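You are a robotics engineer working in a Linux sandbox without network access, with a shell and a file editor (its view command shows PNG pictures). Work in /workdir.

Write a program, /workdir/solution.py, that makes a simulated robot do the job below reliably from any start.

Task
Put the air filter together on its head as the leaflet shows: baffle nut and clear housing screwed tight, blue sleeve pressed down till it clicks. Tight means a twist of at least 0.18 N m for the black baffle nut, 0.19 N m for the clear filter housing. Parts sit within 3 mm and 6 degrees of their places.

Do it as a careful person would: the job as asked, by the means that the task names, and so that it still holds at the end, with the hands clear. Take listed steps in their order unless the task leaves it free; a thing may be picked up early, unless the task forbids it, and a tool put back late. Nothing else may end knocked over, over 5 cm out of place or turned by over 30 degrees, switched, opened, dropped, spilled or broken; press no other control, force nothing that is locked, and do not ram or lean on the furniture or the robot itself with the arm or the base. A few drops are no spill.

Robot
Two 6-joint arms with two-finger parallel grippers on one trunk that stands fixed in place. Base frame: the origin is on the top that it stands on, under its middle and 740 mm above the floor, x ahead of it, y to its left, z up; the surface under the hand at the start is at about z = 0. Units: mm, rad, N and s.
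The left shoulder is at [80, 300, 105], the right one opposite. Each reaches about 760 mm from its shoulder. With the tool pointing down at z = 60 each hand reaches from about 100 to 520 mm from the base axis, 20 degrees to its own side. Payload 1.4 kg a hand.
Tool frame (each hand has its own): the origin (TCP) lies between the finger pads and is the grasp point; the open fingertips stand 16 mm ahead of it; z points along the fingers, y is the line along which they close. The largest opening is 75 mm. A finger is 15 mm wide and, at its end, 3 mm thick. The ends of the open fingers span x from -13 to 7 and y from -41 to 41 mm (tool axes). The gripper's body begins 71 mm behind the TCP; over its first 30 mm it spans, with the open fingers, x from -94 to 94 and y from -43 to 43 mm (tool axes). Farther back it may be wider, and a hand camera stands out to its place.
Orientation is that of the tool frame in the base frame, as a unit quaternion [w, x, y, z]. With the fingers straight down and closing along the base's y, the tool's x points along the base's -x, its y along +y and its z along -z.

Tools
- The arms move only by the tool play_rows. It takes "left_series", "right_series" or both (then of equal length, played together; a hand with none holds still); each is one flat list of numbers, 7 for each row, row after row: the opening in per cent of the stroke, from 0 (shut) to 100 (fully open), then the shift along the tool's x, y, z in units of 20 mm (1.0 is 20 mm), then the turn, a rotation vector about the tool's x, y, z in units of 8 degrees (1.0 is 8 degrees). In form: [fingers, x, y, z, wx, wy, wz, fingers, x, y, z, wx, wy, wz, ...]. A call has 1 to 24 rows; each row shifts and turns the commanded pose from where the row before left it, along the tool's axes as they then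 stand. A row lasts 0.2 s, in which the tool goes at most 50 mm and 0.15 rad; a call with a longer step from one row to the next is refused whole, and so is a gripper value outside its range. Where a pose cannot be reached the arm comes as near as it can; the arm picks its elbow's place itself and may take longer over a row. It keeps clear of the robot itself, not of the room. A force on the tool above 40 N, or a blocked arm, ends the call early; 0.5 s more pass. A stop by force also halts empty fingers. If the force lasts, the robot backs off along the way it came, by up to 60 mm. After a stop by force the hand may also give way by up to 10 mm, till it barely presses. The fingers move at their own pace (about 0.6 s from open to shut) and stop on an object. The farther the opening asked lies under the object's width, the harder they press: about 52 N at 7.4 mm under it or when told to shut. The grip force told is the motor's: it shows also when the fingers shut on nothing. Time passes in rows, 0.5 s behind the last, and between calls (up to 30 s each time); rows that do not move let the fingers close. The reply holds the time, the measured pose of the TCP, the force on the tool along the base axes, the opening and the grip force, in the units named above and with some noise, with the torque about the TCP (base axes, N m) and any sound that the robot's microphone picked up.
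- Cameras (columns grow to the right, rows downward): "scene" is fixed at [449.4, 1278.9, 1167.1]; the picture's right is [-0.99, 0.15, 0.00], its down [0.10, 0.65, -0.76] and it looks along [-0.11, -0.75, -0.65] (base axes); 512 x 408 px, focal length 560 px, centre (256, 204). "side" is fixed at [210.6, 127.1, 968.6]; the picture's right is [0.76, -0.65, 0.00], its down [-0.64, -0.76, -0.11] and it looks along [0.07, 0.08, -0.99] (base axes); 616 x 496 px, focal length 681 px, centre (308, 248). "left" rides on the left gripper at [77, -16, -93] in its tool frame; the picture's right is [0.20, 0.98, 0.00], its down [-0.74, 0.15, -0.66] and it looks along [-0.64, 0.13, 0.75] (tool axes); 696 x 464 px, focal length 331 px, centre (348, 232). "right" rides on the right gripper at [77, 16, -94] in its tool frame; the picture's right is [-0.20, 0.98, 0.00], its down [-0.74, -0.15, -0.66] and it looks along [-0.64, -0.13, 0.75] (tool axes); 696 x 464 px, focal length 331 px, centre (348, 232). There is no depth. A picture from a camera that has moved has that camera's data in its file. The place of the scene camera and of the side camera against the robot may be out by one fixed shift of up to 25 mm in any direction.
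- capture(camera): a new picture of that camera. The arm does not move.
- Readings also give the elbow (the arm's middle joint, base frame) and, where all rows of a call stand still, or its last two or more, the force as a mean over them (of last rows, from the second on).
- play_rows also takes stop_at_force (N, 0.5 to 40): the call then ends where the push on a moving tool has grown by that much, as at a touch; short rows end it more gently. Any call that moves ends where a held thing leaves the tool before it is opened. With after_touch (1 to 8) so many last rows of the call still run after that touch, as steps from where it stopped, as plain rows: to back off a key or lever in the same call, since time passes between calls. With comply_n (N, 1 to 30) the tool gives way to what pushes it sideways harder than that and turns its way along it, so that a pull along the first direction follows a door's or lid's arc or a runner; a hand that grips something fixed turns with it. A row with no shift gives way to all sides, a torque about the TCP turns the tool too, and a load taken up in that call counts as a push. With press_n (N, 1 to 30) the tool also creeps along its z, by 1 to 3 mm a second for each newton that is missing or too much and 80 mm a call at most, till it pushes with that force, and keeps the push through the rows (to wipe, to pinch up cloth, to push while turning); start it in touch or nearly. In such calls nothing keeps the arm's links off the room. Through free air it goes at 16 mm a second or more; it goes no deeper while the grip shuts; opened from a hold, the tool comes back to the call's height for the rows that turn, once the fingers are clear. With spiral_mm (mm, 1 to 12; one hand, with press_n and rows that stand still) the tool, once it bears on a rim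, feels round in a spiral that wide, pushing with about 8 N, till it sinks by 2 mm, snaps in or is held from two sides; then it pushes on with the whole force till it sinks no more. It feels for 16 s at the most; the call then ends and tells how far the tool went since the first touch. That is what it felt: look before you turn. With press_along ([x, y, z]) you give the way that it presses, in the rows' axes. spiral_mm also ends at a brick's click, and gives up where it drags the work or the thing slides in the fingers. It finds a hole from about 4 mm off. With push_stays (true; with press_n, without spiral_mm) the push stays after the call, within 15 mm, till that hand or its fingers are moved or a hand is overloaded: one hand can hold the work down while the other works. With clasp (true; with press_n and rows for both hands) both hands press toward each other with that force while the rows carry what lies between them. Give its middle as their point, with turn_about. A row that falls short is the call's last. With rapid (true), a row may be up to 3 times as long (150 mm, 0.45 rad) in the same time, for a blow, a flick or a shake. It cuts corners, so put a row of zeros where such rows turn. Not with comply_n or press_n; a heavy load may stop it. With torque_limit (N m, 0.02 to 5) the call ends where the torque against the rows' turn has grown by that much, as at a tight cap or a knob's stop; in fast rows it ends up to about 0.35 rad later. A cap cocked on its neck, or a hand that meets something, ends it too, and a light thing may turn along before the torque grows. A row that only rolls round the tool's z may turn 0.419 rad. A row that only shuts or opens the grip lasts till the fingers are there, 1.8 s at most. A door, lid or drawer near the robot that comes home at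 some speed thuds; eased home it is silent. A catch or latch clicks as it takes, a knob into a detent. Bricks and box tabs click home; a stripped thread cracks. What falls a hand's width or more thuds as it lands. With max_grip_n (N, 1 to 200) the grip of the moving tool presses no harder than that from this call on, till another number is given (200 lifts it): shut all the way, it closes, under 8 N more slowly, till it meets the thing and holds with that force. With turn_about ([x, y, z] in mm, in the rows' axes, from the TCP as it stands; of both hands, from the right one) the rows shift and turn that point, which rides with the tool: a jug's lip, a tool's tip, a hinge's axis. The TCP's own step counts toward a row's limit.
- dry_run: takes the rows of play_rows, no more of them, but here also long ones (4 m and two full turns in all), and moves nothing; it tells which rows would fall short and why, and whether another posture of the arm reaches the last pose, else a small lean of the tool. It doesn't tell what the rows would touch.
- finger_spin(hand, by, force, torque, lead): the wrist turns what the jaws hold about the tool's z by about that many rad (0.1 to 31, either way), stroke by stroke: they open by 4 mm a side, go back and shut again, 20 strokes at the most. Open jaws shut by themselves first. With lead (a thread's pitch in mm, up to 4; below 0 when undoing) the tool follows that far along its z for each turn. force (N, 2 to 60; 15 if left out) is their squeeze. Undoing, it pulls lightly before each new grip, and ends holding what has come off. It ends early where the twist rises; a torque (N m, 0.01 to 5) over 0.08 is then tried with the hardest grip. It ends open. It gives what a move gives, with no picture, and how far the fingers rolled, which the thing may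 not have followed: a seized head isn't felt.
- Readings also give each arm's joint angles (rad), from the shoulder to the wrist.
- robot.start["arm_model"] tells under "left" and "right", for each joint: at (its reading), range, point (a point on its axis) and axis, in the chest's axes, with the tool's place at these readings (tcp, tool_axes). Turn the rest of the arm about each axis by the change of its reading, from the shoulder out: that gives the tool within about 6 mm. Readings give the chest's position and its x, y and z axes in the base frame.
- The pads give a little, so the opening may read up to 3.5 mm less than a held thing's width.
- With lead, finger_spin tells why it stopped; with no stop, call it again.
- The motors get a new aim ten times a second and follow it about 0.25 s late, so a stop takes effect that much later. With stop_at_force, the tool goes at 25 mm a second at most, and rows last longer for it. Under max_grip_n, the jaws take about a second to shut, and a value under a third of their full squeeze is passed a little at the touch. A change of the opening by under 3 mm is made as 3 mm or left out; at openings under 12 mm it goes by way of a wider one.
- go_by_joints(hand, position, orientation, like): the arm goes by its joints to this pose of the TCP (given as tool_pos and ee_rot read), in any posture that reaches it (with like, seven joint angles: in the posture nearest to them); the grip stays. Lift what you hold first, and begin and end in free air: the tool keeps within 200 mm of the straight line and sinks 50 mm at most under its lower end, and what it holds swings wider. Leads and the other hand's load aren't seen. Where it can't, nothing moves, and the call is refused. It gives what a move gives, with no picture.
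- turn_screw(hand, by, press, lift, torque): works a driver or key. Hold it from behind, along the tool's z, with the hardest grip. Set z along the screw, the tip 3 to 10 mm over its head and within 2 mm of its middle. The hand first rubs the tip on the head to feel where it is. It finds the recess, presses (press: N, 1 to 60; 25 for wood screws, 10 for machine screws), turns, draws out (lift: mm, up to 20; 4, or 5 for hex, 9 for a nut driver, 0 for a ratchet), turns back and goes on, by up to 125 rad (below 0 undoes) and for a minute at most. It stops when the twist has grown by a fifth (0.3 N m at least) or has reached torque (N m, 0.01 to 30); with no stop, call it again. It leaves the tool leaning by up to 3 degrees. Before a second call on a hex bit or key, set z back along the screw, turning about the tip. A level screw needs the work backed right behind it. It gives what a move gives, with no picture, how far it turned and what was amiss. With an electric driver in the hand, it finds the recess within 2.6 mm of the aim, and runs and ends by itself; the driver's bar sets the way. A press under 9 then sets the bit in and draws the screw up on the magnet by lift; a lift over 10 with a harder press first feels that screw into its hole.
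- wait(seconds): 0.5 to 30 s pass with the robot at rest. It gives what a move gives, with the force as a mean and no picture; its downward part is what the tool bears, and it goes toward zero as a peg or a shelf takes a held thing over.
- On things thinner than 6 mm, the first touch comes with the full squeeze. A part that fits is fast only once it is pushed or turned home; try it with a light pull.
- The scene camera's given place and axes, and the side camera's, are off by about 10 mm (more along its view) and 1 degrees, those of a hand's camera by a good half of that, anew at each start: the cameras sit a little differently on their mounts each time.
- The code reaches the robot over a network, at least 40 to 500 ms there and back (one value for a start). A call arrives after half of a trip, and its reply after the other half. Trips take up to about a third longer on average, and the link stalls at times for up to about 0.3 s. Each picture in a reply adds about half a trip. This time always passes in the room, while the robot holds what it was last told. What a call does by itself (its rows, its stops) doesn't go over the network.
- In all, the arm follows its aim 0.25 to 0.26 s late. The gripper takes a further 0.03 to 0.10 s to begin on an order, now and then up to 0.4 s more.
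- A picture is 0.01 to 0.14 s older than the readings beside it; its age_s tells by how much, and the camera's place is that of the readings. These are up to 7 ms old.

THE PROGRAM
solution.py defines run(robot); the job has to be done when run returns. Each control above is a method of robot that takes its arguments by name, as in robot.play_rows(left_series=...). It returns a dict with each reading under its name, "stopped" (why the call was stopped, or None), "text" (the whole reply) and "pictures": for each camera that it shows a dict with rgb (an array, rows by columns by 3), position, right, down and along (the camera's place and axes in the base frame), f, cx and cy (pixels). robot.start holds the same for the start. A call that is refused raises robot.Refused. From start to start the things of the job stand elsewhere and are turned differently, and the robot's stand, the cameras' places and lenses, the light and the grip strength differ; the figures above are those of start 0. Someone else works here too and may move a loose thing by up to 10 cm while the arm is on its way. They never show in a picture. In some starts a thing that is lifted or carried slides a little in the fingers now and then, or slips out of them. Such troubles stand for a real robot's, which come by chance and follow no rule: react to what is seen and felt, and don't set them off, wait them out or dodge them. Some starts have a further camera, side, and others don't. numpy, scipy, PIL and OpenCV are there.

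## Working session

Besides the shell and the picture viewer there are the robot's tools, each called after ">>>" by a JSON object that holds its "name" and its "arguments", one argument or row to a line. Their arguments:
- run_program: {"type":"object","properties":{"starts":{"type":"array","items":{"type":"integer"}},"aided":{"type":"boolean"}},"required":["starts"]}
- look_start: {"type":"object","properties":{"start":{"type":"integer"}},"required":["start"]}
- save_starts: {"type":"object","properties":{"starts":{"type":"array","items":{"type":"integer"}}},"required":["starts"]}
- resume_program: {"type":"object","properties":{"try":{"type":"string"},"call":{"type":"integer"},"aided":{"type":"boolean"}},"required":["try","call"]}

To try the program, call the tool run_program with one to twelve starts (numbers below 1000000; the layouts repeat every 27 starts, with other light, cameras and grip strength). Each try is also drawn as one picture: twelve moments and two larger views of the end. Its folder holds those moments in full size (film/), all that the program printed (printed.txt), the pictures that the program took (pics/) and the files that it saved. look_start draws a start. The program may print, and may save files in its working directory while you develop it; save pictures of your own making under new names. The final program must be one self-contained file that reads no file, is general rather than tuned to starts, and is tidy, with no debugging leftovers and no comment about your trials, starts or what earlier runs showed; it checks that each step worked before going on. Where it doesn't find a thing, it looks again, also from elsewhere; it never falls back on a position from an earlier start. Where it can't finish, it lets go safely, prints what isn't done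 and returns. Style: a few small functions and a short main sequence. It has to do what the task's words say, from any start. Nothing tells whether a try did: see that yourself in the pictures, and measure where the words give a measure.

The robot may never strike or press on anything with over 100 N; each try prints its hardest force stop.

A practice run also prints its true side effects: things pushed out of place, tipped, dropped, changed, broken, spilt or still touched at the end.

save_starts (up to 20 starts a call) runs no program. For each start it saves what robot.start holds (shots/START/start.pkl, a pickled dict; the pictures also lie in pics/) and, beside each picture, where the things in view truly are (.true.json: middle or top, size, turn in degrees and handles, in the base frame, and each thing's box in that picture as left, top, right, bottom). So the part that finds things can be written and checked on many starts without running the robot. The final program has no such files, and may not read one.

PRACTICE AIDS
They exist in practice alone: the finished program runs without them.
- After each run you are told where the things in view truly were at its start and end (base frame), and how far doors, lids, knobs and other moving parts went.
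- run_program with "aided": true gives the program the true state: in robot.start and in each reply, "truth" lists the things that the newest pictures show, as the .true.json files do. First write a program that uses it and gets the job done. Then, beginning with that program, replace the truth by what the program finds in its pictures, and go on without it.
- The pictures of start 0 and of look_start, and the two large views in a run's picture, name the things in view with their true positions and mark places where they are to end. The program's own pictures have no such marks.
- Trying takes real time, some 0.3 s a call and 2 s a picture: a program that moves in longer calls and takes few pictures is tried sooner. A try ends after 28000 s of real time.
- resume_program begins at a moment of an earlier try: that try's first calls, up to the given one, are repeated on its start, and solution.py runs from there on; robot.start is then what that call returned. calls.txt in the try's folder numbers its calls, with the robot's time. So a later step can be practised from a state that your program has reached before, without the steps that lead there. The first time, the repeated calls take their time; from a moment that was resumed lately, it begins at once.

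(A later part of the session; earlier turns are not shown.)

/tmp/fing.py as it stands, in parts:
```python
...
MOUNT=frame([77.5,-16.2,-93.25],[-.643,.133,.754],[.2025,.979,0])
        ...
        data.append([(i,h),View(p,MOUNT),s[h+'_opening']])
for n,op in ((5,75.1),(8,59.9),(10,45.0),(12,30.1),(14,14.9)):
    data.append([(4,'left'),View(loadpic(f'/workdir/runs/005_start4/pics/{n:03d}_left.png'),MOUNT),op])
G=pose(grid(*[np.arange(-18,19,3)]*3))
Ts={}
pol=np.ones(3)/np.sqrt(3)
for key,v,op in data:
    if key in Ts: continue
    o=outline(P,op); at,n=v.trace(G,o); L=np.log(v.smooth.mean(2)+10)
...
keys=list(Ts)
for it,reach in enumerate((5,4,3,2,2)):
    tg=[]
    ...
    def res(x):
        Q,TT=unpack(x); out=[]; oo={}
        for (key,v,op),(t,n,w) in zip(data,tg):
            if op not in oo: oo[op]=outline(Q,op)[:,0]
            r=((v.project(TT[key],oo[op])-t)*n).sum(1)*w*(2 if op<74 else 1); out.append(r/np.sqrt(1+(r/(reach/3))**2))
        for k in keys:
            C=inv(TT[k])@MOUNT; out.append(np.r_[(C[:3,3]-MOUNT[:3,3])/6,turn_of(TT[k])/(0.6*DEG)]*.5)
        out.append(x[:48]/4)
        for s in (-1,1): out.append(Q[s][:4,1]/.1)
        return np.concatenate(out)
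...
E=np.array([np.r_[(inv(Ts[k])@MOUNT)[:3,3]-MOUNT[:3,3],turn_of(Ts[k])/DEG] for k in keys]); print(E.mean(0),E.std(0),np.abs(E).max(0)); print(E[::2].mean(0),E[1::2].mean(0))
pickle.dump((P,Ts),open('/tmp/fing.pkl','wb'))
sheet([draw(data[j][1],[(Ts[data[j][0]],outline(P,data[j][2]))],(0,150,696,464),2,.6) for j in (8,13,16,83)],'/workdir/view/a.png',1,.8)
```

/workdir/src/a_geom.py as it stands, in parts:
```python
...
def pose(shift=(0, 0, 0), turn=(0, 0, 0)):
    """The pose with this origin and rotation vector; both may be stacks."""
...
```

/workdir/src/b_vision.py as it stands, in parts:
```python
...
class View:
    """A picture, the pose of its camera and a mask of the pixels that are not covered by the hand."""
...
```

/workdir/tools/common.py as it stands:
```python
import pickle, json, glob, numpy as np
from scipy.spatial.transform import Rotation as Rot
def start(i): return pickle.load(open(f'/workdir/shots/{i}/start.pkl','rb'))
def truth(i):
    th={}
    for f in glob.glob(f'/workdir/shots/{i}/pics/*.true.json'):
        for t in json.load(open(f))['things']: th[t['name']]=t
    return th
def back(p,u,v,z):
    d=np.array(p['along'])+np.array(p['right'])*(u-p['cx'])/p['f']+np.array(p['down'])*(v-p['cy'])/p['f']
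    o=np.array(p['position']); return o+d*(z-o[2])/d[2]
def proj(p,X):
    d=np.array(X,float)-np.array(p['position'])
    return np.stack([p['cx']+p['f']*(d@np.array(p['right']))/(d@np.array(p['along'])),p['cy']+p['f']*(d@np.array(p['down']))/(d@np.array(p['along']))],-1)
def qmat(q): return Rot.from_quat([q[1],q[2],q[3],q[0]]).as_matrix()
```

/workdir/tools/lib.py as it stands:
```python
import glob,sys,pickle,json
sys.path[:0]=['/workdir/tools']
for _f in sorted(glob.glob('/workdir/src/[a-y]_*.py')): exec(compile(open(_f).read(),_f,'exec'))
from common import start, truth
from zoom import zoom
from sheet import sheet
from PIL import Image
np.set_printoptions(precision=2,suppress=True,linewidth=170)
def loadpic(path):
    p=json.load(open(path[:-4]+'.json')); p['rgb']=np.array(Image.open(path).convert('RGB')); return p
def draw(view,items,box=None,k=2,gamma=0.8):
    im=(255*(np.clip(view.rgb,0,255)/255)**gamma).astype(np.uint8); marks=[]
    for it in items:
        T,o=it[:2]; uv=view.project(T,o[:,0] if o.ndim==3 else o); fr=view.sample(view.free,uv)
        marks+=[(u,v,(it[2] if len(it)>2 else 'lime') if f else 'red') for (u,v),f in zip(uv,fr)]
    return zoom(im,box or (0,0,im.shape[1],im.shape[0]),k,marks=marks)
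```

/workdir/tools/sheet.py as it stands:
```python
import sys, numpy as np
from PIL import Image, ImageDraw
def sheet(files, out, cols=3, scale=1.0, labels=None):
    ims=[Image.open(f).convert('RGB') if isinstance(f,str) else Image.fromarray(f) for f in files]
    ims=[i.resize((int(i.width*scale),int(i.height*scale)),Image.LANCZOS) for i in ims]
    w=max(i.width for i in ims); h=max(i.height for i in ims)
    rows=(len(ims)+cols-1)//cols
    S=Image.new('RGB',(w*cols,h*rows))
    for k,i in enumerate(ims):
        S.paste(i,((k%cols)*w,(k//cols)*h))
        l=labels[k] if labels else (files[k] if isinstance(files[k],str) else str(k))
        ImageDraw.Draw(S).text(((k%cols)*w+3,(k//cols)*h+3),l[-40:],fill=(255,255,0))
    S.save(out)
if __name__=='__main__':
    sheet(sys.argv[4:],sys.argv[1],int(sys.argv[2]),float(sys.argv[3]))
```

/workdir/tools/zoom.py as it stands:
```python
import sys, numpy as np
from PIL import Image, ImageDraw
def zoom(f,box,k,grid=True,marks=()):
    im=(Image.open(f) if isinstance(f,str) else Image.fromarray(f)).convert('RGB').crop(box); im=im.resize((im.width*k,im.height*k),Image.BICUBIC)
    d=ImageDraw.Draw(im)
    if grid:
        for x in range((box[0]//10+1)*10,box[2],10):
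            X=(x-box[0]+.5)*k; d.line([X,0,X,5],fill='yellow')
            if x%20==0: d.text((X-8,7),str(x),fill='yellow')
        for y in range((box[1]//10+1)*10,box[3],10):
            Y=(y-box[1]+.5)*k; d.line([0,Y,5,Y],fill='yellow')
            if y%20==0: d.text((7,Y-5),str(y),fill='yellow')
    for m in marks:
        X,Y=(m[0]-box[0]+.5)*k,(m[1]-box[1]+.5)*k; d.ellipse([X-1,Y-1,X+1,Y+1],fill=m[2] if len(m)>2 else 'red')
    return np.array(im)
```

>>> {"name": "run_program", "arguments": {
  "starts": [100,101,102,103,104,105,106,107,108,109,110,111]
}}

```text
start 100: the program ran to its end; ended at 20 s after 16 calls; force stops 0; side effects: none; picture: runs/007_start100/film.png
truly, at the start (base frame, mm): white swirl ring middle [586.0, 350.0, 5.0], turned 128.0 degrees; bronze filter element middle [444.0, 259.0, 16.0], turned 9.0 degrees; black baffle nut middle [235.0, 167.0, 6.0], turned 160.0 degrees; clear filter housing middle [233.0, -99.0, 23.0], turned 45.0 degrees; blue guard sleeve middle [239.0, 48.0, 31.0], turned -25.0 degrees; filter leaflet middle [612.0, -28.0, 133.0], turned -131.0 degrees
truly, at the end (base frame, mm): white swirl ring middle [586.0, 350.0, 5.0], turned 128.0 degrees; bronze filter element middle [444.0, 259.0, 16.0], turned 9.0 degrees; black baffle nut middle [235.0, 167.0, 6.0], turned 160.0 degrees; clear filter housing middle [233.0, -99.0, 23.0], turned 45.0 degrees; blue guard sleeve middle [239.0, 48.0, 31.0], turned -25.0 degrees; filter leaflet middle [612.0, -28.0, 133.0], turned -131.0 degrees

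start 101: the program ran to its end; ended at 16 s after 16 calls; force stops 0; side effects: none; picture: runs/007_start101/film.png
truly, at the start (base frame, mm): white swirl ring middle [438.0, 271.0, 5.0], turned -169.0 degrees; bronze filter element middle [307.0, 224.0, 16.0], turned -49.0 degrees; black baffle nut middle [365.0, 343.0, 6.0], turned -22.0 degrees; clear filter housing middle [114.0, -23.0, 23.0], turned -26.0 degrees; blue guard sleeve middle [632.0, 185.0, 31.0], turned -31.0 degrees; filter leaflet middle [490.0, -79.0, 133.0], turned -136.0 degrees
truly, at the end (base frame, mm): white swirl ring middle [438.0, 271.0, 5.0], turned -169.0 degrees; bronze filter element middle [307.0, 224.0, 16.0], turned -49.0 degrees; black baffle nut middle [365.0, 343.0, 6.0], turned -22.0 degrees; clear filter housing middle [114.0, -23.0, 23.0], turned -26.0 degrees; blue guard sleeve middle [632.0, 185.0, 31.0], turned -31.0 degrees; filter leaflet middle [490.0, -79.0, 133.0], turned -136.0 degrees

start 102: the program ran to its end; ended at 19 s after 16 calls; force stops 0; side effects: none; picture: runs/007_start102/film.png
truly, at the start (base frame, mm): white swirl ring middle [125.0, 174.0, 5.0], turned 77.0 degrees; bronze filter element middle [105.0, 39.0, 16.0], turned -42.0 degrees; black baffle nut middle [247.0, 224.0, 6.0], turned -6.0 degrees; clear filter housing middle [269.0, -191.0, 23.0], turned 165.0 degrees; blue guard sleeve middle [364.0, 129.0, 31.0], turned 165.0 degrees; filter leaflet middle [549.0, 39.0, 133.0], turned -82.0 degrees
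truly, at the end (base frame, mm): white swirl ring middle [125.0, 174.0, 5.0], turned 77.0 degrees; bronze filter element middle [105.0, 39.0, 16.0], turned -42.0 degrees; black baffle nut middle [247.0, 224.0, 6.0], turned -6.0 degrees; clear filter housing middle [269.0, -191.0, 23.0], turned 165.0 degrees; blue guard sleeve middle [364.0, 129.0, 31.0], turned 165.0 degrees; filter leaflet middle [549.0, 39.0, 133.0], turned -82.0 degrees

start 103: the program ran to its end; ended at 17 s after 16 calls; force stops 0; side effects: none; picture: runs/007_start103/film.png
truly, at the start (base frame, mm): white swirl ring middle [460.0, 350.0, 5.0], turned -176.0 degrees; bronze filter element middle [86.0, 98.0, 16.0], turned -9.0 degrees; black baffle nut middle [525.0, 193.0, 6.0], turned 30.0 degrees; clear filter housing middle [284.0, -98.0, 23.0], turned 117.0 degrees; blue guard sleeve middle [409.0, 251.0, 31.0], turned -31.0 degrees; filter leaflet middle [540.0, -95.0, 133.0], turned -137.0 degrees; green pane middle [701.0, 536.0, 21.0], turned -135.0 degrees
truly, at the end (base frame, mm): white swirl ring middle [460.0, 350.0, 5.0], turned -176.0 degrees; bronze filter element middle [86.0, 98.0, 16.0], turned -9.0 degrees; black baffle nut middle [525.0, 193.0, 6.0], turned 30.0 degrees; clear filter housing middle [284.0, -98.0, 23.0], turned 117.0 degrees; blue guard sleeve middle [409.0, 251.0, 31.0], turned -31.0 degrees; filter leaflet middle [540.0, -95.0, 133.0], turned -137.0 degrees

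start 104: the program ran to its end; ended at 19 s after 16 calls; force stops 0; side effects: none; picture: runs/007_start104/film.png
truly, at the start (base frame, mm): white swirl ring middle [314.0, 346.0, 5.0], turned -107.0 degrees; bronze filter element middle [240.0, 124.0, 16.0], turned -26.0 degrees; black baffle nut middle [337.0, 484.0, 6.0], turned -147.0 degrees; clear filter housing middle [436.0, 146.0, 23.0], turned 169.0 degrees; blue guard sleeve middle [184.0, 214.0, 31.0], turned 43.0 degrees; filter leaflet middle [517.0, -24.0, 133.0], turned -136.0 degrees
truly, at the end (base frame, mm): white swirl ring middle [314.0, 346.0, 5.0], turned -107.0 degrees; bronze filter element middle [240.0, 124.0, 16.0], turned -26.0 degrees; black baffle nut middle [337.0, 484.0, 6.0], turned -147.0 degrees; clear filter housing middle [436.0, 146.0, 23.0], turned 169.0 degrees; blue guard sleeve middle [184.0, 214.0, 31.0], turned 43.0 degrees; filter leaflet middle [517.0, -24.0, 133.0], turned -136.0 degrees

start 105: the program ran to its end; ended at 20 s after 16 calls; force stops 0; side effects: none; picture: runs/007_start105/film.png
truly, at the start (base frame, mm): white swirl ring middle [257.0, 58.0, 5.0], turned -101.0 degrees; bronze filter element middle [244.0, -68.0, 16.0], turned -126.0 degrees; black baffle nut middle [554.0, 223.0, 6.0], turned -142.0 degrees; clear filter housing middle [489.0, 82.0, 23.0], turned 22.0 degrees; blue guard sleeve middle [479.0, 272.0, 31.0], turned -166.0 degrees; filter leaflet middle [540.0, -58.0, 133.0], turned -136.0 degrees
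truly, at the end (base frame, mm): white swirl ring middle [257.0, 58.0, 5.0], turned -101.0 degrees; bronze filter element middle [244.0, -68.0, 16.0], turned -126.0 degrees; black baffle nut middle [554.0, 223.0, 6.0], turned -142.0 degrees; clear filter housing middle [489.0, 82.0, 23.0], turned 22.0 degrees; blue guard sleeve middle [479.0, 272.0, 31.0], turned -166.0 degrees; filter leaflet middle [540.0, -58.0, 133.0], turned -136.0 degrees

start 106: the program ran to its end; ended at 20 s after 16 calls; force stops 0; side effects: none; picture: runs/007_start106/film.png
truly, at the start (base frame, mm): white swirl ring middle [208.0, 89.0, 5.0], turned 164.0 degrees; bronze filter element middle [155.0, -91.0, 16.0], turned -125.0 degrees; black baffle nut middle [494.0, 197.0, 6.0], turned -76.0 degrees; clear filter housing middle [293.0, 26.0, 23.0], turned -152.0 degrees; blue guard sleeve middle [430.0, 383.0, 31.0], turned -41.0 degrees; filter leaflet middle [496.0, -59.0, 133.0], turned -128.0 degrees
truly, at the end (base frame, mm): white swirl ring middle [208.0, 89.0, 5.0], turned 164.0 degrees; bronze filter element middle [155.0, -91.0, 16.0], turned -125.0 degrees; black baffle nut middle [494.0, 197.0, 6.0], turned -76.0 degrees; clear filter housing middle [293.0, 26.0, 23.0], turned -152.0 degrees; blue guard sleeve middle [430.0, 383.0, 31.0], turned -41.0 degrees; filter leaflet middle [496.0, -59.0, 133.0], turned -128.0 degrees

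start 107: the program ran to its end; ended at 21 s after 16 calls; force stops 0; side effects: none; picture: runs/007_start107/film.png
truly, at the start (base frame, mm): white swirl ring middle [285.0, 36.0, 5.0], turned -139.0 degrees; bronze filter element middle [252.0, -23.0, 16.0], turned 132.0 degrees; black baffle nut middle [692.0, 67.0, 6.0], turned -105.0 degrees; clear filter housing middle [201.0, 83.0, 23.0], turned -5.0 degrees; blue guard sleeve middle [403.0, 167.0, 31.0], turned -64.0 degrees; filter leaflet middle [453.0, -215.0, 133.0], turned 163.0 degrees
truly, at the end (base frame, mm): white swirl ring middle [285.0, 36.0, 5.0], turned -139.0 degrees; bronze filter element middle [252.0, -23.0, 16.0], turned 132.0 degrees; black baffle nut middle [692.0, 67.0, 6.0], turned -105.0 degrees; clear filter housing middle [201.0, 83.0, 23.0], turned -5.0 degrees; blue guard sleeve middle [403.0, 167.0, 31.0], turned -64.0 degrees; filter leaflet middle [453.0, -215.0, 133.0], turned 163.0 degrees

start 108: the program ran to its end; ended at 16 s after 16 calls; force stops 0; side effects: none; picture: runs/007_start108/film.png
truly, at the start (base frame, mm): white swirl ring middle [380.0, 115.0, 5.0], turned 38.0 degrees; bronze filter element middle [316.0, 58.0, 16.0], turned -77.0 degrees; black baffle nut middle [367.0, 257.0, 6.0], turned -124.0 degrees; clear filter housing middle [206.0, -4.0, 23.0], turned 88.0 degrees; blue guard sleeve middle [154.0, 212.0, 31.0], turned 130.0 degrees; filter leaflet middle [473.0, -27.0, 133.0], turned -140.0 degrees; green pane middle [666.0, 571.0, 21.0], turned -135.0 degrees
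truly, at the end (base frame, mm): white swirl ring middle [380.0, 115.0, 5.0], turned 38.0 degrees; bronze filter element middle [316.0, 58.0, 16.0], turned -77.0 degrees; black baffle nut middle [367.0, 257.0, 6.0], turned -124.0 degrees; clear filter housing middle [206.0, -4.0, 23.0], turned 88.0 degrees; blue guard sleeve middle [154.0, 212.0, 31.0], turned 130.0 degrees; filter leaflet middle [473.0, -27.0, 133.0], turned -140.0 degrees

start 109: the program ran to its end; ended at 18 s after 16 calls; force stops 0; side effects: none; picture: runs/007_start109/film.png
truly, at the start (base frame, mm): white swirl ring middle [243.0, -1.0, 5.0], turned -14.0 degrees; bronze filter element middle [287.0, 235.0, 16.0], turned 0.0 degrees; black baffle nut middle [392.0, 68.0, 6.0], turned 62.0 degrees; clear filter housing middle [379.0, -158.0, 23.0], turned 74.0 degrees; blue guard sleeve middle [115.0, 80.0, 31.0], turned -169.0 degrees; filter leaflet middle [567.0, -15.0, 133.0], turned -84.0 degrees
truly, at the end (base frame, mm): white swirl ring middle [243.0, -1.0, 5.0], turned -14.0 degrees; bronze filter element middle [287.0, 235.0, 16.0], turned 0.0 degrees; black baffle nut middle [392.0, 68.0, 6.0], turned 62.0 degrees; clear filter housing middle [379.0, -158.0, 23.0], turned 74.0 degrees; blue guard sleeve middle [115.0, 80.0, 31.0], turned -169.0 degrees; filter leaflet middle [567.0, -15.0, 133.0], turned -84.0 degrees

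start 110: the program ran to its end; ended at 16 s after 16 calls; force stops 0; side effects: none; picture: runs/007_start110/film.png
truly, at the start (base frame, mm): white swirl ring middle [237.0, 203.0, 5.0], turned -84.0 degrees; bronze filter element middle [173.0, 161.0, 16.0], turned 62.0 degrees; black baffle nut middle [381.0, 247.0, 6.0], turned 5.0 degrees; clear filter housing middle [238.0, -44.0, 23.0], turned 152.0 degrees; blue guard sleeve middle [616.0, 246.0, 31.0], turned -116.0 degrees; filter leaflet middle [476.0, -99.0, 133.0], turned -143.0 degrees; green pane middle [737.0, 571.0, 21.0], turned -135.0 degrees
truly, at the end (base frame, mm): white swirl ring middle [237.0, 203.0, 5.0], turned -84.0 degrees; bronze filter element middle [173.0, 161.0, 16.0], turned 62.0 degrees; black baffle nut middle [381.0, 247.0, 6.0], turned 5.0 degrees; clear filter housing middle [238.0, -44.0, 23.0], turned 152.0 degrees; blue guard sleeve middle [616.0, 246.0, 31.0], turned -116.0 degrees; filter leaflet middle [476.0, -99.0, 133.0], turned -143.0 degrees

start 111: the program ran to its end; ended at 22 s after 16 calls; force stops 0; side effects: none; picture: runs/007_start111/film.png
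truly, at the start (base frame, mm): white swirl ring middle [560.0, 381.0, 5.0], turned 166.0 degrees; bronze filter element middle [255.0, -129.0, 16.0], turned 67.0 degrees; black baffle nut middle [236.0, 301.0, 6.0], turned 148.0 degrees; clear filter housing middle [234.0, 169.0, 23.0], turned 154.0 degrees; blue guard sleeve middle [400.0, 44.0, 31.0], turned 19.0 degrees; filter leaflet middle [619.0, -14.0, 133.0], turned -143.0 degrees
truly, at the end (base frame, mm): white swirl ring middle [560.0, 381.0, 5.0], turned 166.0 degrees; bronze filter element middle [255.0, -129.0, 16.0], turned 67.0 degrees; black baffle nut middle [236.0, 301.0, 6.0], turned 148.0 degrees; clear filter housing middle [234.0, 169.0, 23.0], turned 154.0 degrees; blue guard sleeve middle [400.0, 44.0, 31.0], turned 19.0 degrees; filter leaflet middle [619.0, -14.0, 133.0], turned -143.0 degrees
```

```bash
cd /workdir; ls runs
```

```text
003_start4
004_start4
005_start4
006_start28
007_start100
007_start101
007_start102
007_start103
007_start104
007_start105
007_start106
007_start107
007_start108
007_start109
007_start110
007_start111
```

>>> {"name": "run_program", "arguments": {
  "starts": [112,113,114,115,116,117,118,119,120,121,122,123]
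}}

```text
start 112: the program ran to its end; ended at 15 s after 16 calls; force stops 0; side effects: none; picture: runs/008_start112/film.png
truly, at the start (base frame, mm): white swirl ring middle [198.0, 98.0, 5.0], turned 122.0 degrees; bronze filter element middle [430.0, 59.0, 16.0], turned -104.0 degrees; black baffle nut middle [555.0, 453.0, 6.0], turned -112.0 degrees; clear filter housing middle [194.0, -35.0, 23.0], turned -14.0 degrees; blue guard sleeve middle [247.0, 217.0, 31.0], turned 134.0 degrees; filter leaflet middle [584.0, -23.0, 133.0], turned -133.0 degrees
truly, at the end (base frame, mm): white swirl ring middle [198.0, 98.0, 5.0], turned 122.0 degrees; bronze filter element middle [430.0, 59.0, 16.0], turned -104.0 degrees; black baffle nut middle [555.0, 453.0, 6.0], turned -112.0 degrees; clear filter housing middle [194.0, -35.0, 23.0], turned -14.0 degrees; blue guard sleeve middle [247.0, 217.0, 31.0], turned 134.0 degrees; filter leaflet middle [584.0, -23.0, 133.0], turned -133.0 degrees

start 113: the program ran to its end; ended at 19 s after 16 calls; force stops 0; side effects: none; picture: runs/008_start113/film.png
truly, at the start (base frame, mm): white swirl ring middle [352.0, -72.0, 5.0], turned -132.0 degrees; bronze filter element middle [60.0, -63.0, 16.0], turned -178.0 degrees; black baffle nut middle [243.0, 160.0, 6.0], turned -31.0 degrees; clear filter housing middle [264.0, -113.0, 23.0], turned -54.0 degrees; blue guard sleeve middle [358.0, 182.0, 31.0], turned -86.0 degrees; filter leaflet middle [529.0, -112.0, 133.0], turned -133.0 degrees; green pane middle [666.0, 501.0, 21.0], turned -135.0 degrees; white pane middle [725.0, 560.0, 21.0], turned -135.0 degrees
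truly, at the end (base frame, mm): white swirl ring middle [352.0, -72.0, 5.0], turned -132.0 degrees; bronze filter element middle [60.0, -63.0, 16.0], turned -178.0 degrees; black baffle nut middle [243.0, 160.0, 6.0], turned -31.0 degrees; clear filter housing middle [264.0, -113.0, 23.0], turned -54.0 degrees; blue guard sleeve middle [358.0, 182.0, 31.0], turned -86.0 degrees; filter leaflet middle [529.0, -112.0, 133.0], turned -133.0 degrees

start 114: the program ran to its end; ended at 25 s after 16 calls; force stops 0; side effects: none; picture: runs/008_start114/film.png
truly, at the start (base frame, mm): white swirl ring middle [300.0, 233.0, 5.0], turned 139.0 degrees; bronze filter element middle [333.0, 281.0, 16.0], turned 113.0 degrees; black baffle nut middle [514.0, 319.0, 6.0], turned -82.0 degrees; clear filter housing middle [107.0, -87.0, 23.0], turned -31.0 degrees; blue guard sleeve middle [409.0, 342.0, 31.0], turned -46.0 degrees; filter leaflet middle [502.0, -85.0, 133.0], turned -135.0 degrees
truly, at the end (base frame, mm): white swirl ring middle [300.0, 233.0, 5.0], turned 139.0 degrees; bronze filter element middle [333.0, 281.0, 16.0], turned 113.0 degrees; black baffle nut middle [514.0, 319.0, 6.0], turned -82.0 degrees; clear filter housing middle [107.0, -87.0, 23.0], turned -31.0 degrees; blue guard sleeve middle [409.0, 342.0, 31.0], turned -46.0 degrees; filter leaflet middle [502.0, -85.0, 133.0], turned -135.0 degrees

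start 115: the program ran to its end; ended at 21 s after 16 calls; force stops 0; side effects: none; picture: runs/008_start115/film.png
truly, at the start (base frame, mm): white swirl ring middle [456.0, 318.0, 5.0], turned 28.0 degrees; bronze filter element middle [427.0, 23.0, 16.0], turned -108.0 degrees; black baffle nut middle [481.0, 235.0, 6.0], turned -106.0 degrees; clear filter housing middle [239.0, 225.0, 23.0], turned 26.0 degrees; blue guard sleeve middle [302.0, 4.0, 31.0], turned 65.0 degrees; filter leaflet middle [589.0, -13.0, 133.0], turned -135.0 degrees
truly, at the end (base frame, mm): white swirl ring middle [456.0, 318.0, 5.0], turned 28.0 degrees; bronze filter element middle [427.0, 23.0, 16.0], turned -108.0 degrees; black baffle nut middle [481.0, 235.0, 6.0], turned -106.0 degrees; clear filter housing middle [239.0, 225.0, 23.0], turned 26.0 degrees; blue guard sleeve middle [302.0, 4.0, 31.0], turned 65.0 degrees; filter leaflet middle [589.0, -13.0, 133.0], turned -135.0 degrees

start 116: the program ran to its end; ended at 19 s after 16 calls; force stops 0; side effects: none; picture: runs/008_start116/film.png
truly, at the start (base frame, mm): white swirl ring middle [449.0, 278.0, 5.0], turned 40.0 degrees; bronze filter element middle [182.0, 130.0, 16.0], turned 97.0 degrees; black baffle nut middle [316.0, 223.0, 6.0], turned 167.0 degrees; clear filter housing middle [269.0, -77.0, 23.0], turned -132.0 degrees; blue guard sleeve middle [427.0, 201.0, 31.0], turned -48.0 degrees; filter leaflet middle [498.0, -155.0, 133.0], turned -131.0 degrees; green pane middle [701.0, 536.0, 21.0], turned -135.0 degrees
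truly, at the end (base frame, mm): white swirl ring middle [449.0, 278.0, 5.0], turned 40.0 degrees; bronze filter element middle [182.0, 130.0, 16.0], turned 97.0 degrees; black baffle nut middle [316.0, 223.0, 6.0], turned 167.0 degrees; clear filter housing middle [269.0, -77.0, 23.0], turned -132.0 degrees; blue guard sleeve middle [427.0, 201.0, 31.0], turned -48.0 degrees; filter leaflet middle [498.0, -155.0, 133.0], turned -131.0 degrees

start 117: the program ran to its end; ended at 18 s after 16 calls; force stops 0; side effects: none; picture: runs/008_start117/film.png
truly, at the start (base frame, mm): white swirl ring middle [297.0, 253.0, 5.0], turned -27.0 degrees; bronze filter element middle [293.0, 33.0, 16.0], turned -116.0 degrees; black baffle nut middle [439.0, 99.0, 6.0], turned -151.0 degrees; clear filter housing middle [194.0, 147.0, 23.0], turned 22.0 degrees; blue guard sleeve middle [391.0, 308.0, 31.0], turned 138.0 degrees; filter leaflet middle [547.0, -36.0, 133.0], turned -130.0 degrees
truly, at the end (base frame, mm): white swirl ring middle [297.0, 253.0, 5.0], turned -27.0 degrees; bronze filter element middle [293.0, 33.0, 16.0], turned -116.0 degrees; black baffle nut middle [439.0, 99.0, 6.0], turned -151.0 degrees; clear filter housing middle [194.0, 147.0, 23.0], turned 22.0 degrees; blue guard sleeve middle [391.0, 308.0, 31.0], turned 138.0 degrees; filter leaflet middle [547.0, -36.0, 133.0], turned -130.0 degrees

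start 118: the program ran to its end; ended at 17 s after 16 calls; force stops 0; side effects: none; picture: runs/008_start118/film.png
truly, at the start (base frame, mm): white swirl ring middle [365.0, 379.0, 5.0], turned 59.0 degrees; bronze filter element middle [272.0, 2.0, 16.0], turned -164.0 degrees; black baffle nut middle [355.0, 66.0, 6.0], turned -16.0 degrees; clear filter housing middle [393.0, 160.0, 23.0], turned 146.0 degrees; blue guard sleeve middle [539.0, 288.0, 31.0], turned 85.0 degrees; filter leaflet middle [470.0, -84.0, 133.0], turned -136.0 degrees; green pane middle [701.0, 607.0, 21.0], turned -135.0 degrees
truly, at the end (base frame, mm): white swirl ring middle [365.0, 379.0, 5.0], turned 59.0 degrees; bronze filter element middle [272.0, 2.0, 16.0], turned -164.0 degrees; black baffle nut middle [355.0, 66.0, 6.0], turned -16.0 degrees; clear filter housing middle [393.0, 160.0, 23.0], turned 146.0 degrees; blue guard sleeve middle [539.0, 288.0, 31.0], turned 85.0 degrees; filter leaflet middle [470.0, -84.0, 133.0], turned -136.0 degrees

start 119: the program ran to its end; ended at 22 s after 16 calls; force stops 0; side effects: none; picture: runs/008_start119/film.png
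truly, at the start (base frame, mm): white swirl ring middle [513.0, 229.0, 5.0], turned -168.0 degrees; bronze filter element middle [164.0, 246.0, 16.0], turned -148.0 degrees; black baffle nut middle [304.0, 242.0, 6.0], turned -123.0 degrees; clear filter housing middle [251.0, -61.0, 23.0], turned -151.0 degrees; blue guard sleeve middle [213.0, 122.0, 31.0], turned 34.0 degrees; filter leaflet middle [547.0, -67.0, 133.0], turned -139.0 degrees
truly, at the end (base frame, mm): white swirl ring middle [513.0, 229.0, 5.0], turned -168.0 degrees; bronze filter element middle [164.0, 246.0, 16.0], turned -148.0 degrees; black baffle nut middle [304.0, 242.0, 6.0], turned -123.0 degrees; clear filter housing middle [251.0, -61.0, 23.0], turned -151.0 degrees; blue guard sleeve middle [213.0, 122.0, 31.0], turned 34.0 degrees; filter leaflet middle [547.0, -67.0, 133.0], turned -139.0 degrees

start 120: the program ran to its end; ended at 19 s after 16 calls; force stops 0; side effects: none; picture: runs/008_start120/film.png
truly, at the start (base frame, mm): white swirl ring middle [427.0, 79.0, 5.0], turned 45.0 degrees; bronze filter element middle [187.0, -44.0, 16.0], turned 16.0 degrees; black baffle nut middle [457.0, 290.0, 6.0], turned -15.0 degrees; clear filter housing middle [318.0, 55.0, 23.0], turned 79.0 degrees; blue guard sleeve middle [271.0, 349.0, 31.0], turned 51.0 degrees; filter leaflet middle [532.0, -71.0, 133.0], turned -133.0 degrees
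truly, at the end (base frame, mm): white swirl ring middle [427.0, 79.0, 5.0], turned 45.0 degrees; bronze filter element middle [187.0, -44.0, 16.0], turned 16.0 degrees; black baffle nut middle [457.0, 290.0, 6.0], turned -15.0 degrees; clear filter housing middle [318.0, 55.0, 23.0], turned 79.0 degrees; blue guard sleeve middle [271.0, 349.0, 31.0], turned 51.0 degrees; filter leaflet middle [532.0, -71.0, 133.0], turned -133.0 degrees

start 121: the program ran to its end; ended at 18 s after 16 calls; force stops 0; side effects: none; picture: runs/008_start121/film.png
truly, at the start (base frame, mm): white swirl ring middle [504.0, 332.0, 5.0], turned 95.0 degrees; bronze filter element middle [415.0, 32.0, 16.0], turned 47.0 degrees; black baffle nut middle [205.0, 217.0, 6.0], turned 142.0 degrees; clear filter housing middle [130.0, -114.0, 23.0], turned -85.0 degrees; blue guard sleeve middle [168.0, 12.0, 31.0], turned -11.0 degrees; filter leaflet middle [540.0, -93.0, 133.0], turned -131.0 degrees; green pane middle [701.0, 536.0, 21.0], turned -135.0 degrees
truly, at the end (base frame, mm): white swirl ring middle [504.0, 332.0, 5.0], turned 95.0 degrees; bronze filter element middle [415.0, 32.0, 16.0], turned 47.0 degrees; black baffle nut middle [205.0, 217.0, 6.0], turned 142.0 degrees; clear filter housing middle [130.0, -114.0, 23.0], turned -85.0 degrees; blue guard sleeve middle [168.0, 12.0, 31.0], turned -11.0 degrees; filter leaflet middle [540.0, -93.0, 133.0], turned -131.0 degrees

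start 122: the program ran to its end; ended at 19 s after 16 calls; force stops 0; side effects: none; picture: runs/008_start122/film.png
truly, at the start (base frame, mm): white swirl ring middle [364.0, 19.0, 5.0], turned -35.0 degrees; bronze filter element middle [442.0, 55.0, 16.0], turned 155.0 degrees; black baffle nut middle [215.0, 200.0, 6.0], turned -55.0 degrees; clear filter housing middle [285.0, -49.0, 23.0], turned 116.0 degrees; blue guard sleeve middle [518.0, 225.0, 31.0], turned 136.0 degrees; filter leaflet middle [471.0, -154.0, 133.0], turned -129.0 degrees; green pane middle [737.0, 571.0, 21.0], turned -135.0 degrees
truly, at the end (base frame, mm): white swirl ring middle [364.0, 19.0, 5.0], turned -35.0 degrees; bronze filter element middle [442.0, 55.0, 16.0], turned 155.0 degrees; black baffle nut middle [215.0, 200.0, 6.0], turned -55.0 degrees; clear filter housing middle [285.0, -49.0, 23.0], turned 116.0 degrees; blue guard sleeve middle [518.0, 225.0, 31.0], turned 136.0 degrees; filter leaflet middle [471.0, -154.0, 133.0], turned -129.0 degrees

start 123: the program ran to its end; ended at 17 s after 16 calls; force stops 0; side effects: none; picture: runs/008_start123/film.png
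truly, at the start (base frame, mm): white swirl ring middle [254.0, 362.0, 5.0], turned -96.0 degrees; bronze filter element middle [448.0, 362.0, 16.0], turned -130.0 degrees; black baffle nut middle [402.0, 283.0, 6.0], turned 66.0 degrees; clear filter housing middle [154.0, 76.0, 23.0], turned 128.0 degrees; blue guard sleeve middle [368.0, 429.0, 31.0], turned 152.0 degrees; filter leaflet middle [535.0, 28.0, 133.0], turned -127.0 degrees
truly, at the end (base frame, mm): white swirl ring middle [254.0, 362.0, 5.0], turned -96.0 degrees; bronze filter element middle [448.0, 362.0, 16.0], turned -130.0 degrees; black baffle nut middle [402.0, 283.0, 6.0], turned 66.0 degrees; clear filter housing middle [154.0, 76.0, 23.0], turned 128.0 degrees; blue guard sleeve middle [368.0, 429.0, 31.0], turned 152.0 degrees; filter leaflet middle [535.0, 28.0, 133.0], turned -127.0 degrees
```

```bash
cd /workdir; F=""; for s in 107 101 102; do F="$F $(ls runs/007_start$s/pics/*left.png | tail -3)"; done; python3 tools/sheet.py view/a.png 3 0.9 $F
```

```text
(no output)
```

View /workdir/view/a.png

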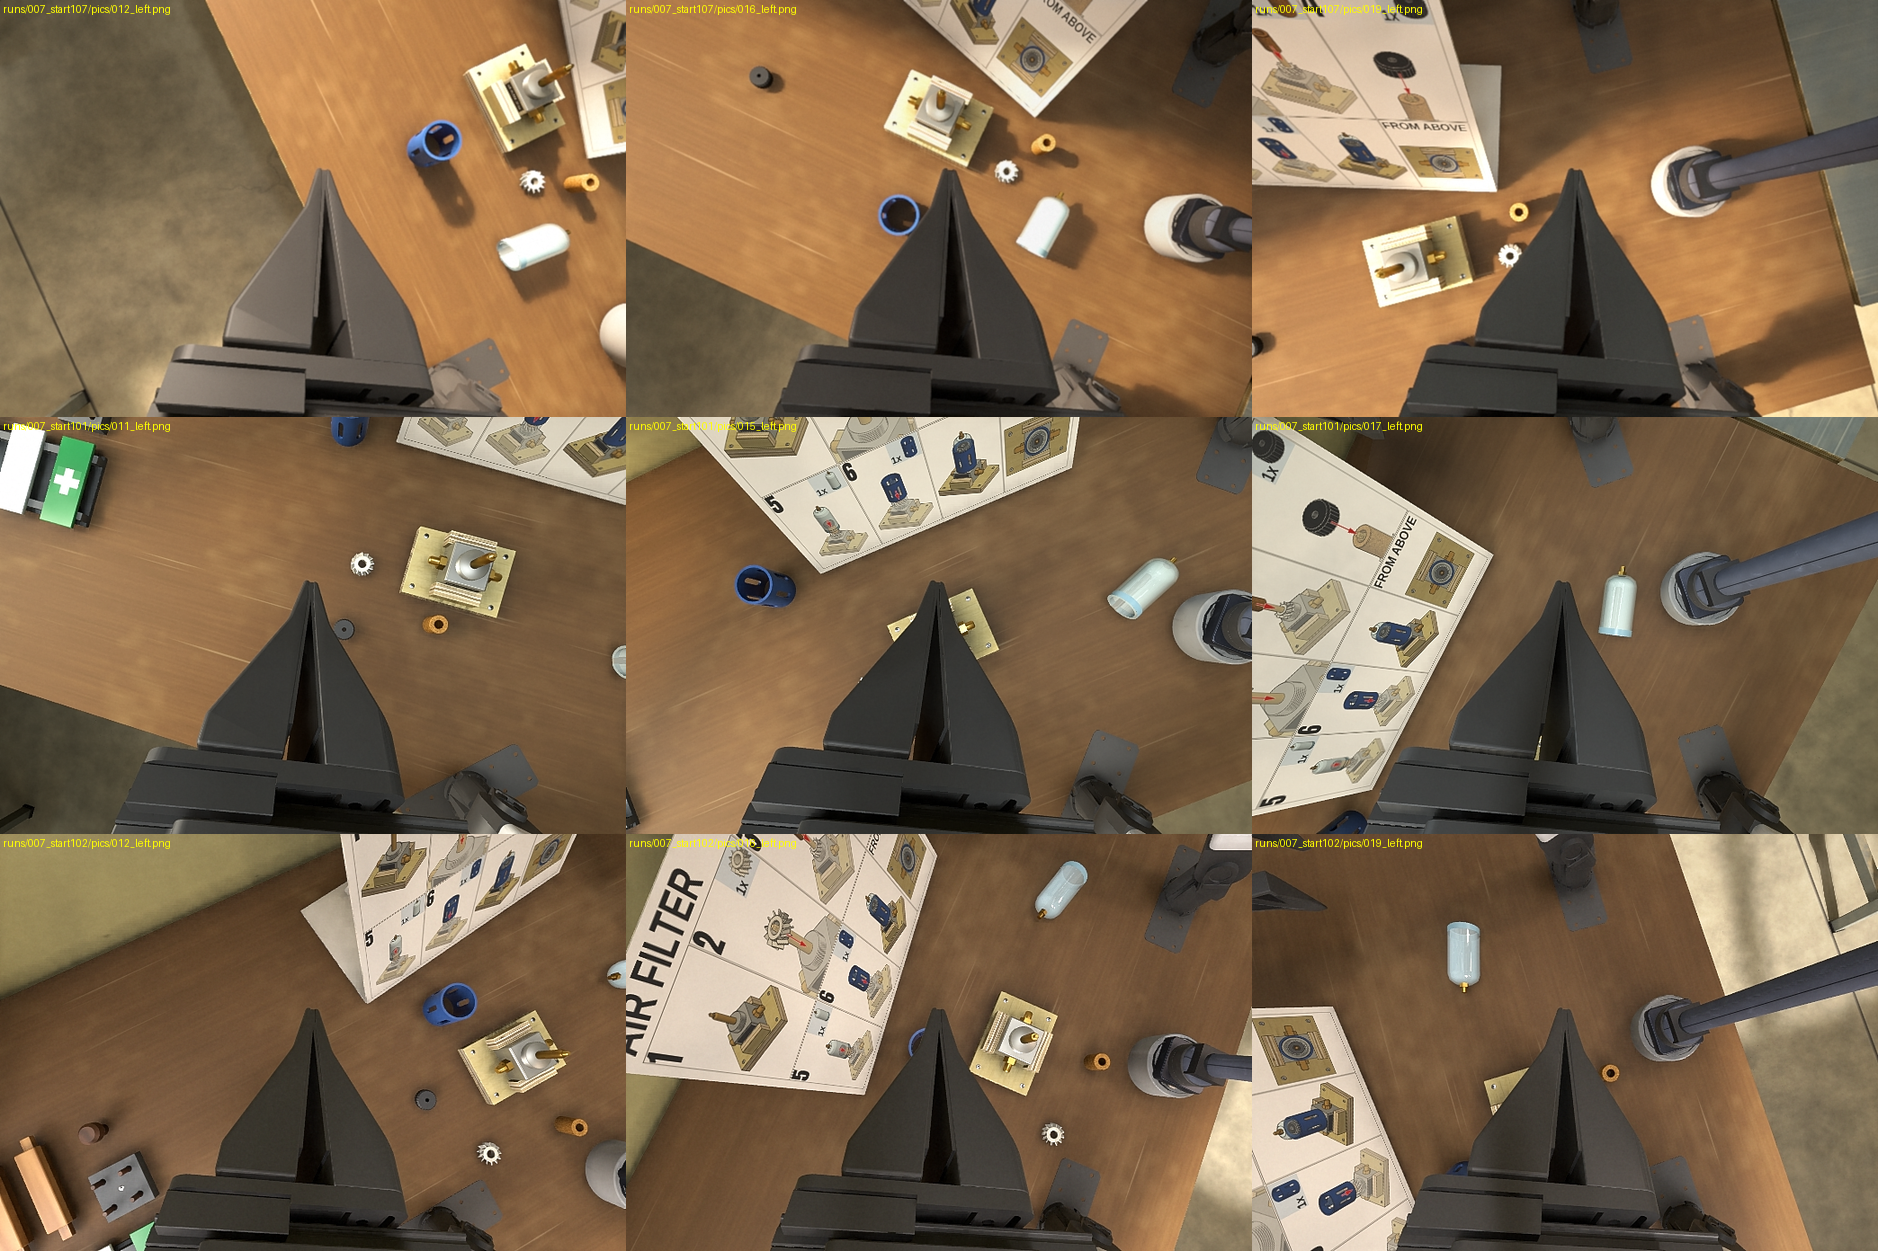

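```bash
cd /workdir; python3 - <<'E'
s=open('/tmp/fing.py').read()
a=s.index("for n,op in ((5,75.1)"); b=s.index("G=pose(grid")
s=s[:a]+'''for d in sorted(glob.glob('/workdir/runs/00[78]_start*')):
    for k in range(3):
        sn=pickle.load(open(f'{d}/snap_left_{k:03d}.pkl','rb')); data.append([(int(d[-3:]),'left'),View(sn['pic'],MOUNT),sn['r']['left_opening']])
P,Ts0=pickle.load(open('/tmp/fing.pkl','rb'))
P[-1][0]=[-42.6,2.5,-41.7]; P[1][0]=[-45,2.5,-39]
data=data[:50]+data[80:]
'''+s[b:]
s=s.replace("for s in (-1,1): out.append(Q[s][:4,1]/.1)","out.append([(Q[1][3,0]-Q[-1][3,0])/.3,(Q[1][3,2]-Q[-1][3,2])/.3,(Q[1][3,1]-Q[-1][3,1])/.3,(Q[1][2,1]-Q[-1][2,1])/.3,(Q[1][2,2]-Q[-1][2,2])/.3,(Q[1][3,1])/.5,(Q[1][2,1])/.5,(Q[1][1,1]-Q[-1][1,1])/1,(Q[1][0,1]-Q[-1][0,1])/1])")
s=s.replace("(5,4,3,2,2)","(8,6,4,3,2,2,2)").replace("'/tmp/fing.pkl','wb'","'/tmp/fing2.pkl','wb'").replace("(8,13,16,83)","(52,55,58)").replace(",1,.8)",",1,.7)").replace("(2 if op<74 else 1)","1")
s=s.replace("for key,v,op in data:\n    if key in Ts","for d in data: d[1].rgb=d[1].rgb.astype(np.uint8)\nfor key,v,op in data:\n    if key in Ts")
open('/tmp/fing2.py','w').write(s)
E
time python3 /tmp/fing2.py
```

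```text
8 1.0132545956450854
6 0.554016796896671
4 0.3597660511158818
3 0.2780311151078973
2 0.2038818551767901
2 0.2036186205266593
2 0.19836403559728868
[[-52.07   2.39 -36.99]
 [-17.72   0.04   1.17]
 [ -4.58  -0.04  15.28]
 [  6.4    0.05  15.27]
 [  5.7    2.89  15.32]
 [  6.16   7.54 -11.99]
 [  6.22  25.12 -53.95]
 [  5.96  25.27 -59.43]]
[[-50.35   2.22 -34.82]
 [-17.28  -0.01   1.69]
 [ -4.93  -0.02  15.28]
 [  6.41   0.02  15.3 ]
 [  6.12   2.73  14.62]
 [  6.22   7.27 -11.61]
 [  6.07  22.86 -48.44]
 [  5.38  23.71 -63.11]]
[-0.06  0.31 -0.06 -0.    0.01  0.06] [5.16 3.23 5.54 0.42 0.34 0.37] [12.7   9.01 15.08  1.37  1.14  0.98]
[ 0.29  0.45  0.49 -0.03  0.06 -0.01] [-0.42  0.16 -0.61  0.02 -0.05  0.14]
real	0m34.950s
user	0m33.510s
sys	0m1.756s
```

View /workdir/view/a.png

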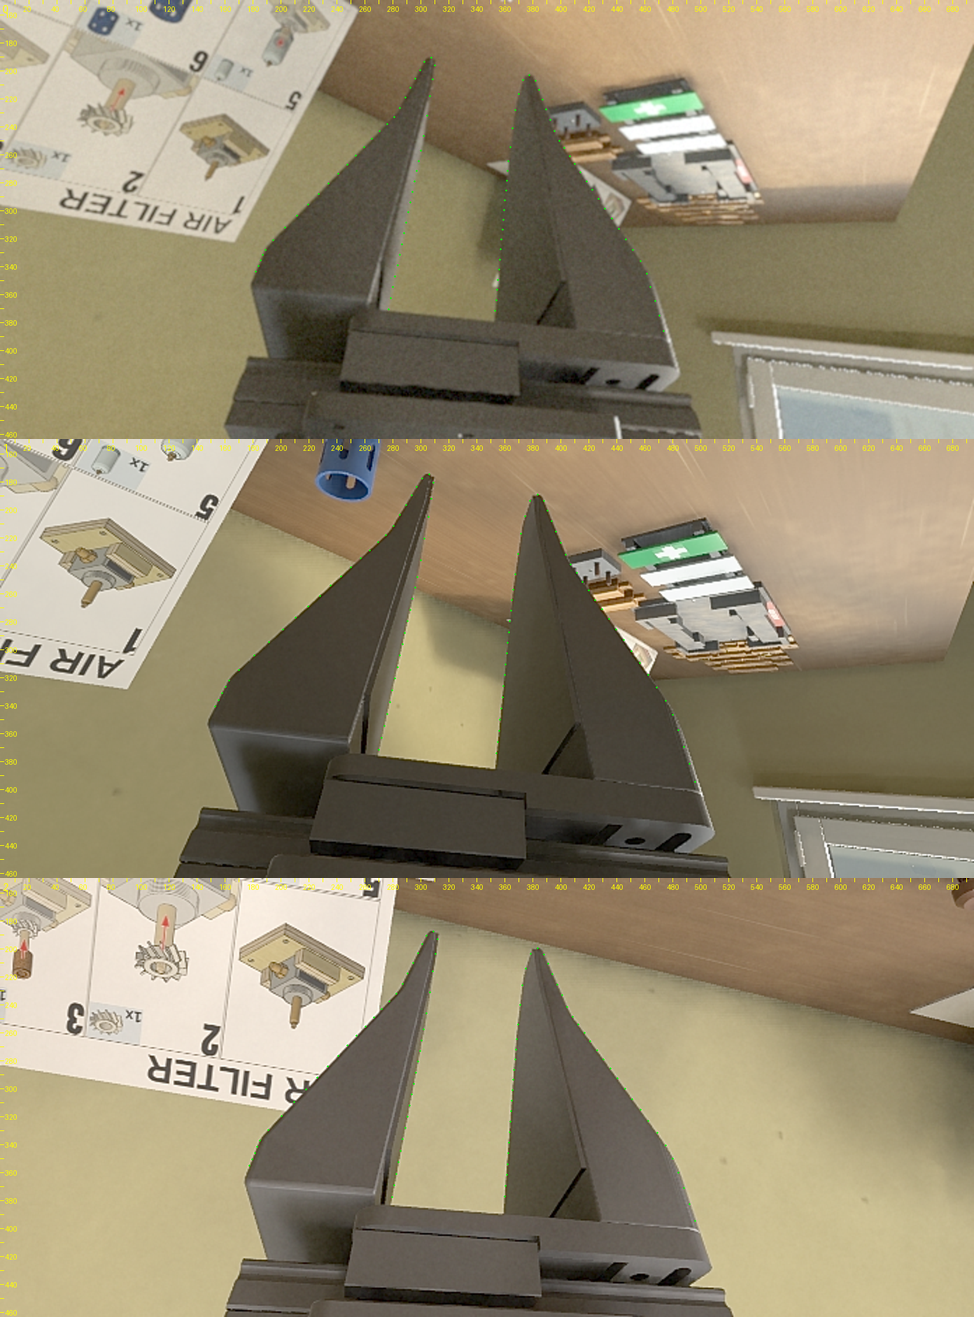

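```bash
cd /workdir; cat > /tmp/a.py <<'E'
exec(open('/workdir/tools/lib.py').read())
P='runs/005_start4/pics/%03d_left.png'
ims=[zoom(P%78,(360,10,470,120),5),zoom(P%74,(220,70,400,240),3),zoom(P%78,(220,170,360,320),4),zoom(P%74,(590,195,680,270),6),
 zoom('shots/0/pics/000_left.png',(245,0,335,85),6),zoom('shots/10/pics/000_left.png',(0,0,200,160),3),zoom(P%81,(430,55,680,280),2),zoom('shots/6/pics/000_left.png',(360,65,500,220),4),zoom('runs/007_start102/pics/019_left.png',(195,90,275,180),6)]
sheet(ims,'view/a.png',3,1)
E
python3 /tmp/a.py
```

```text
(no output)
```

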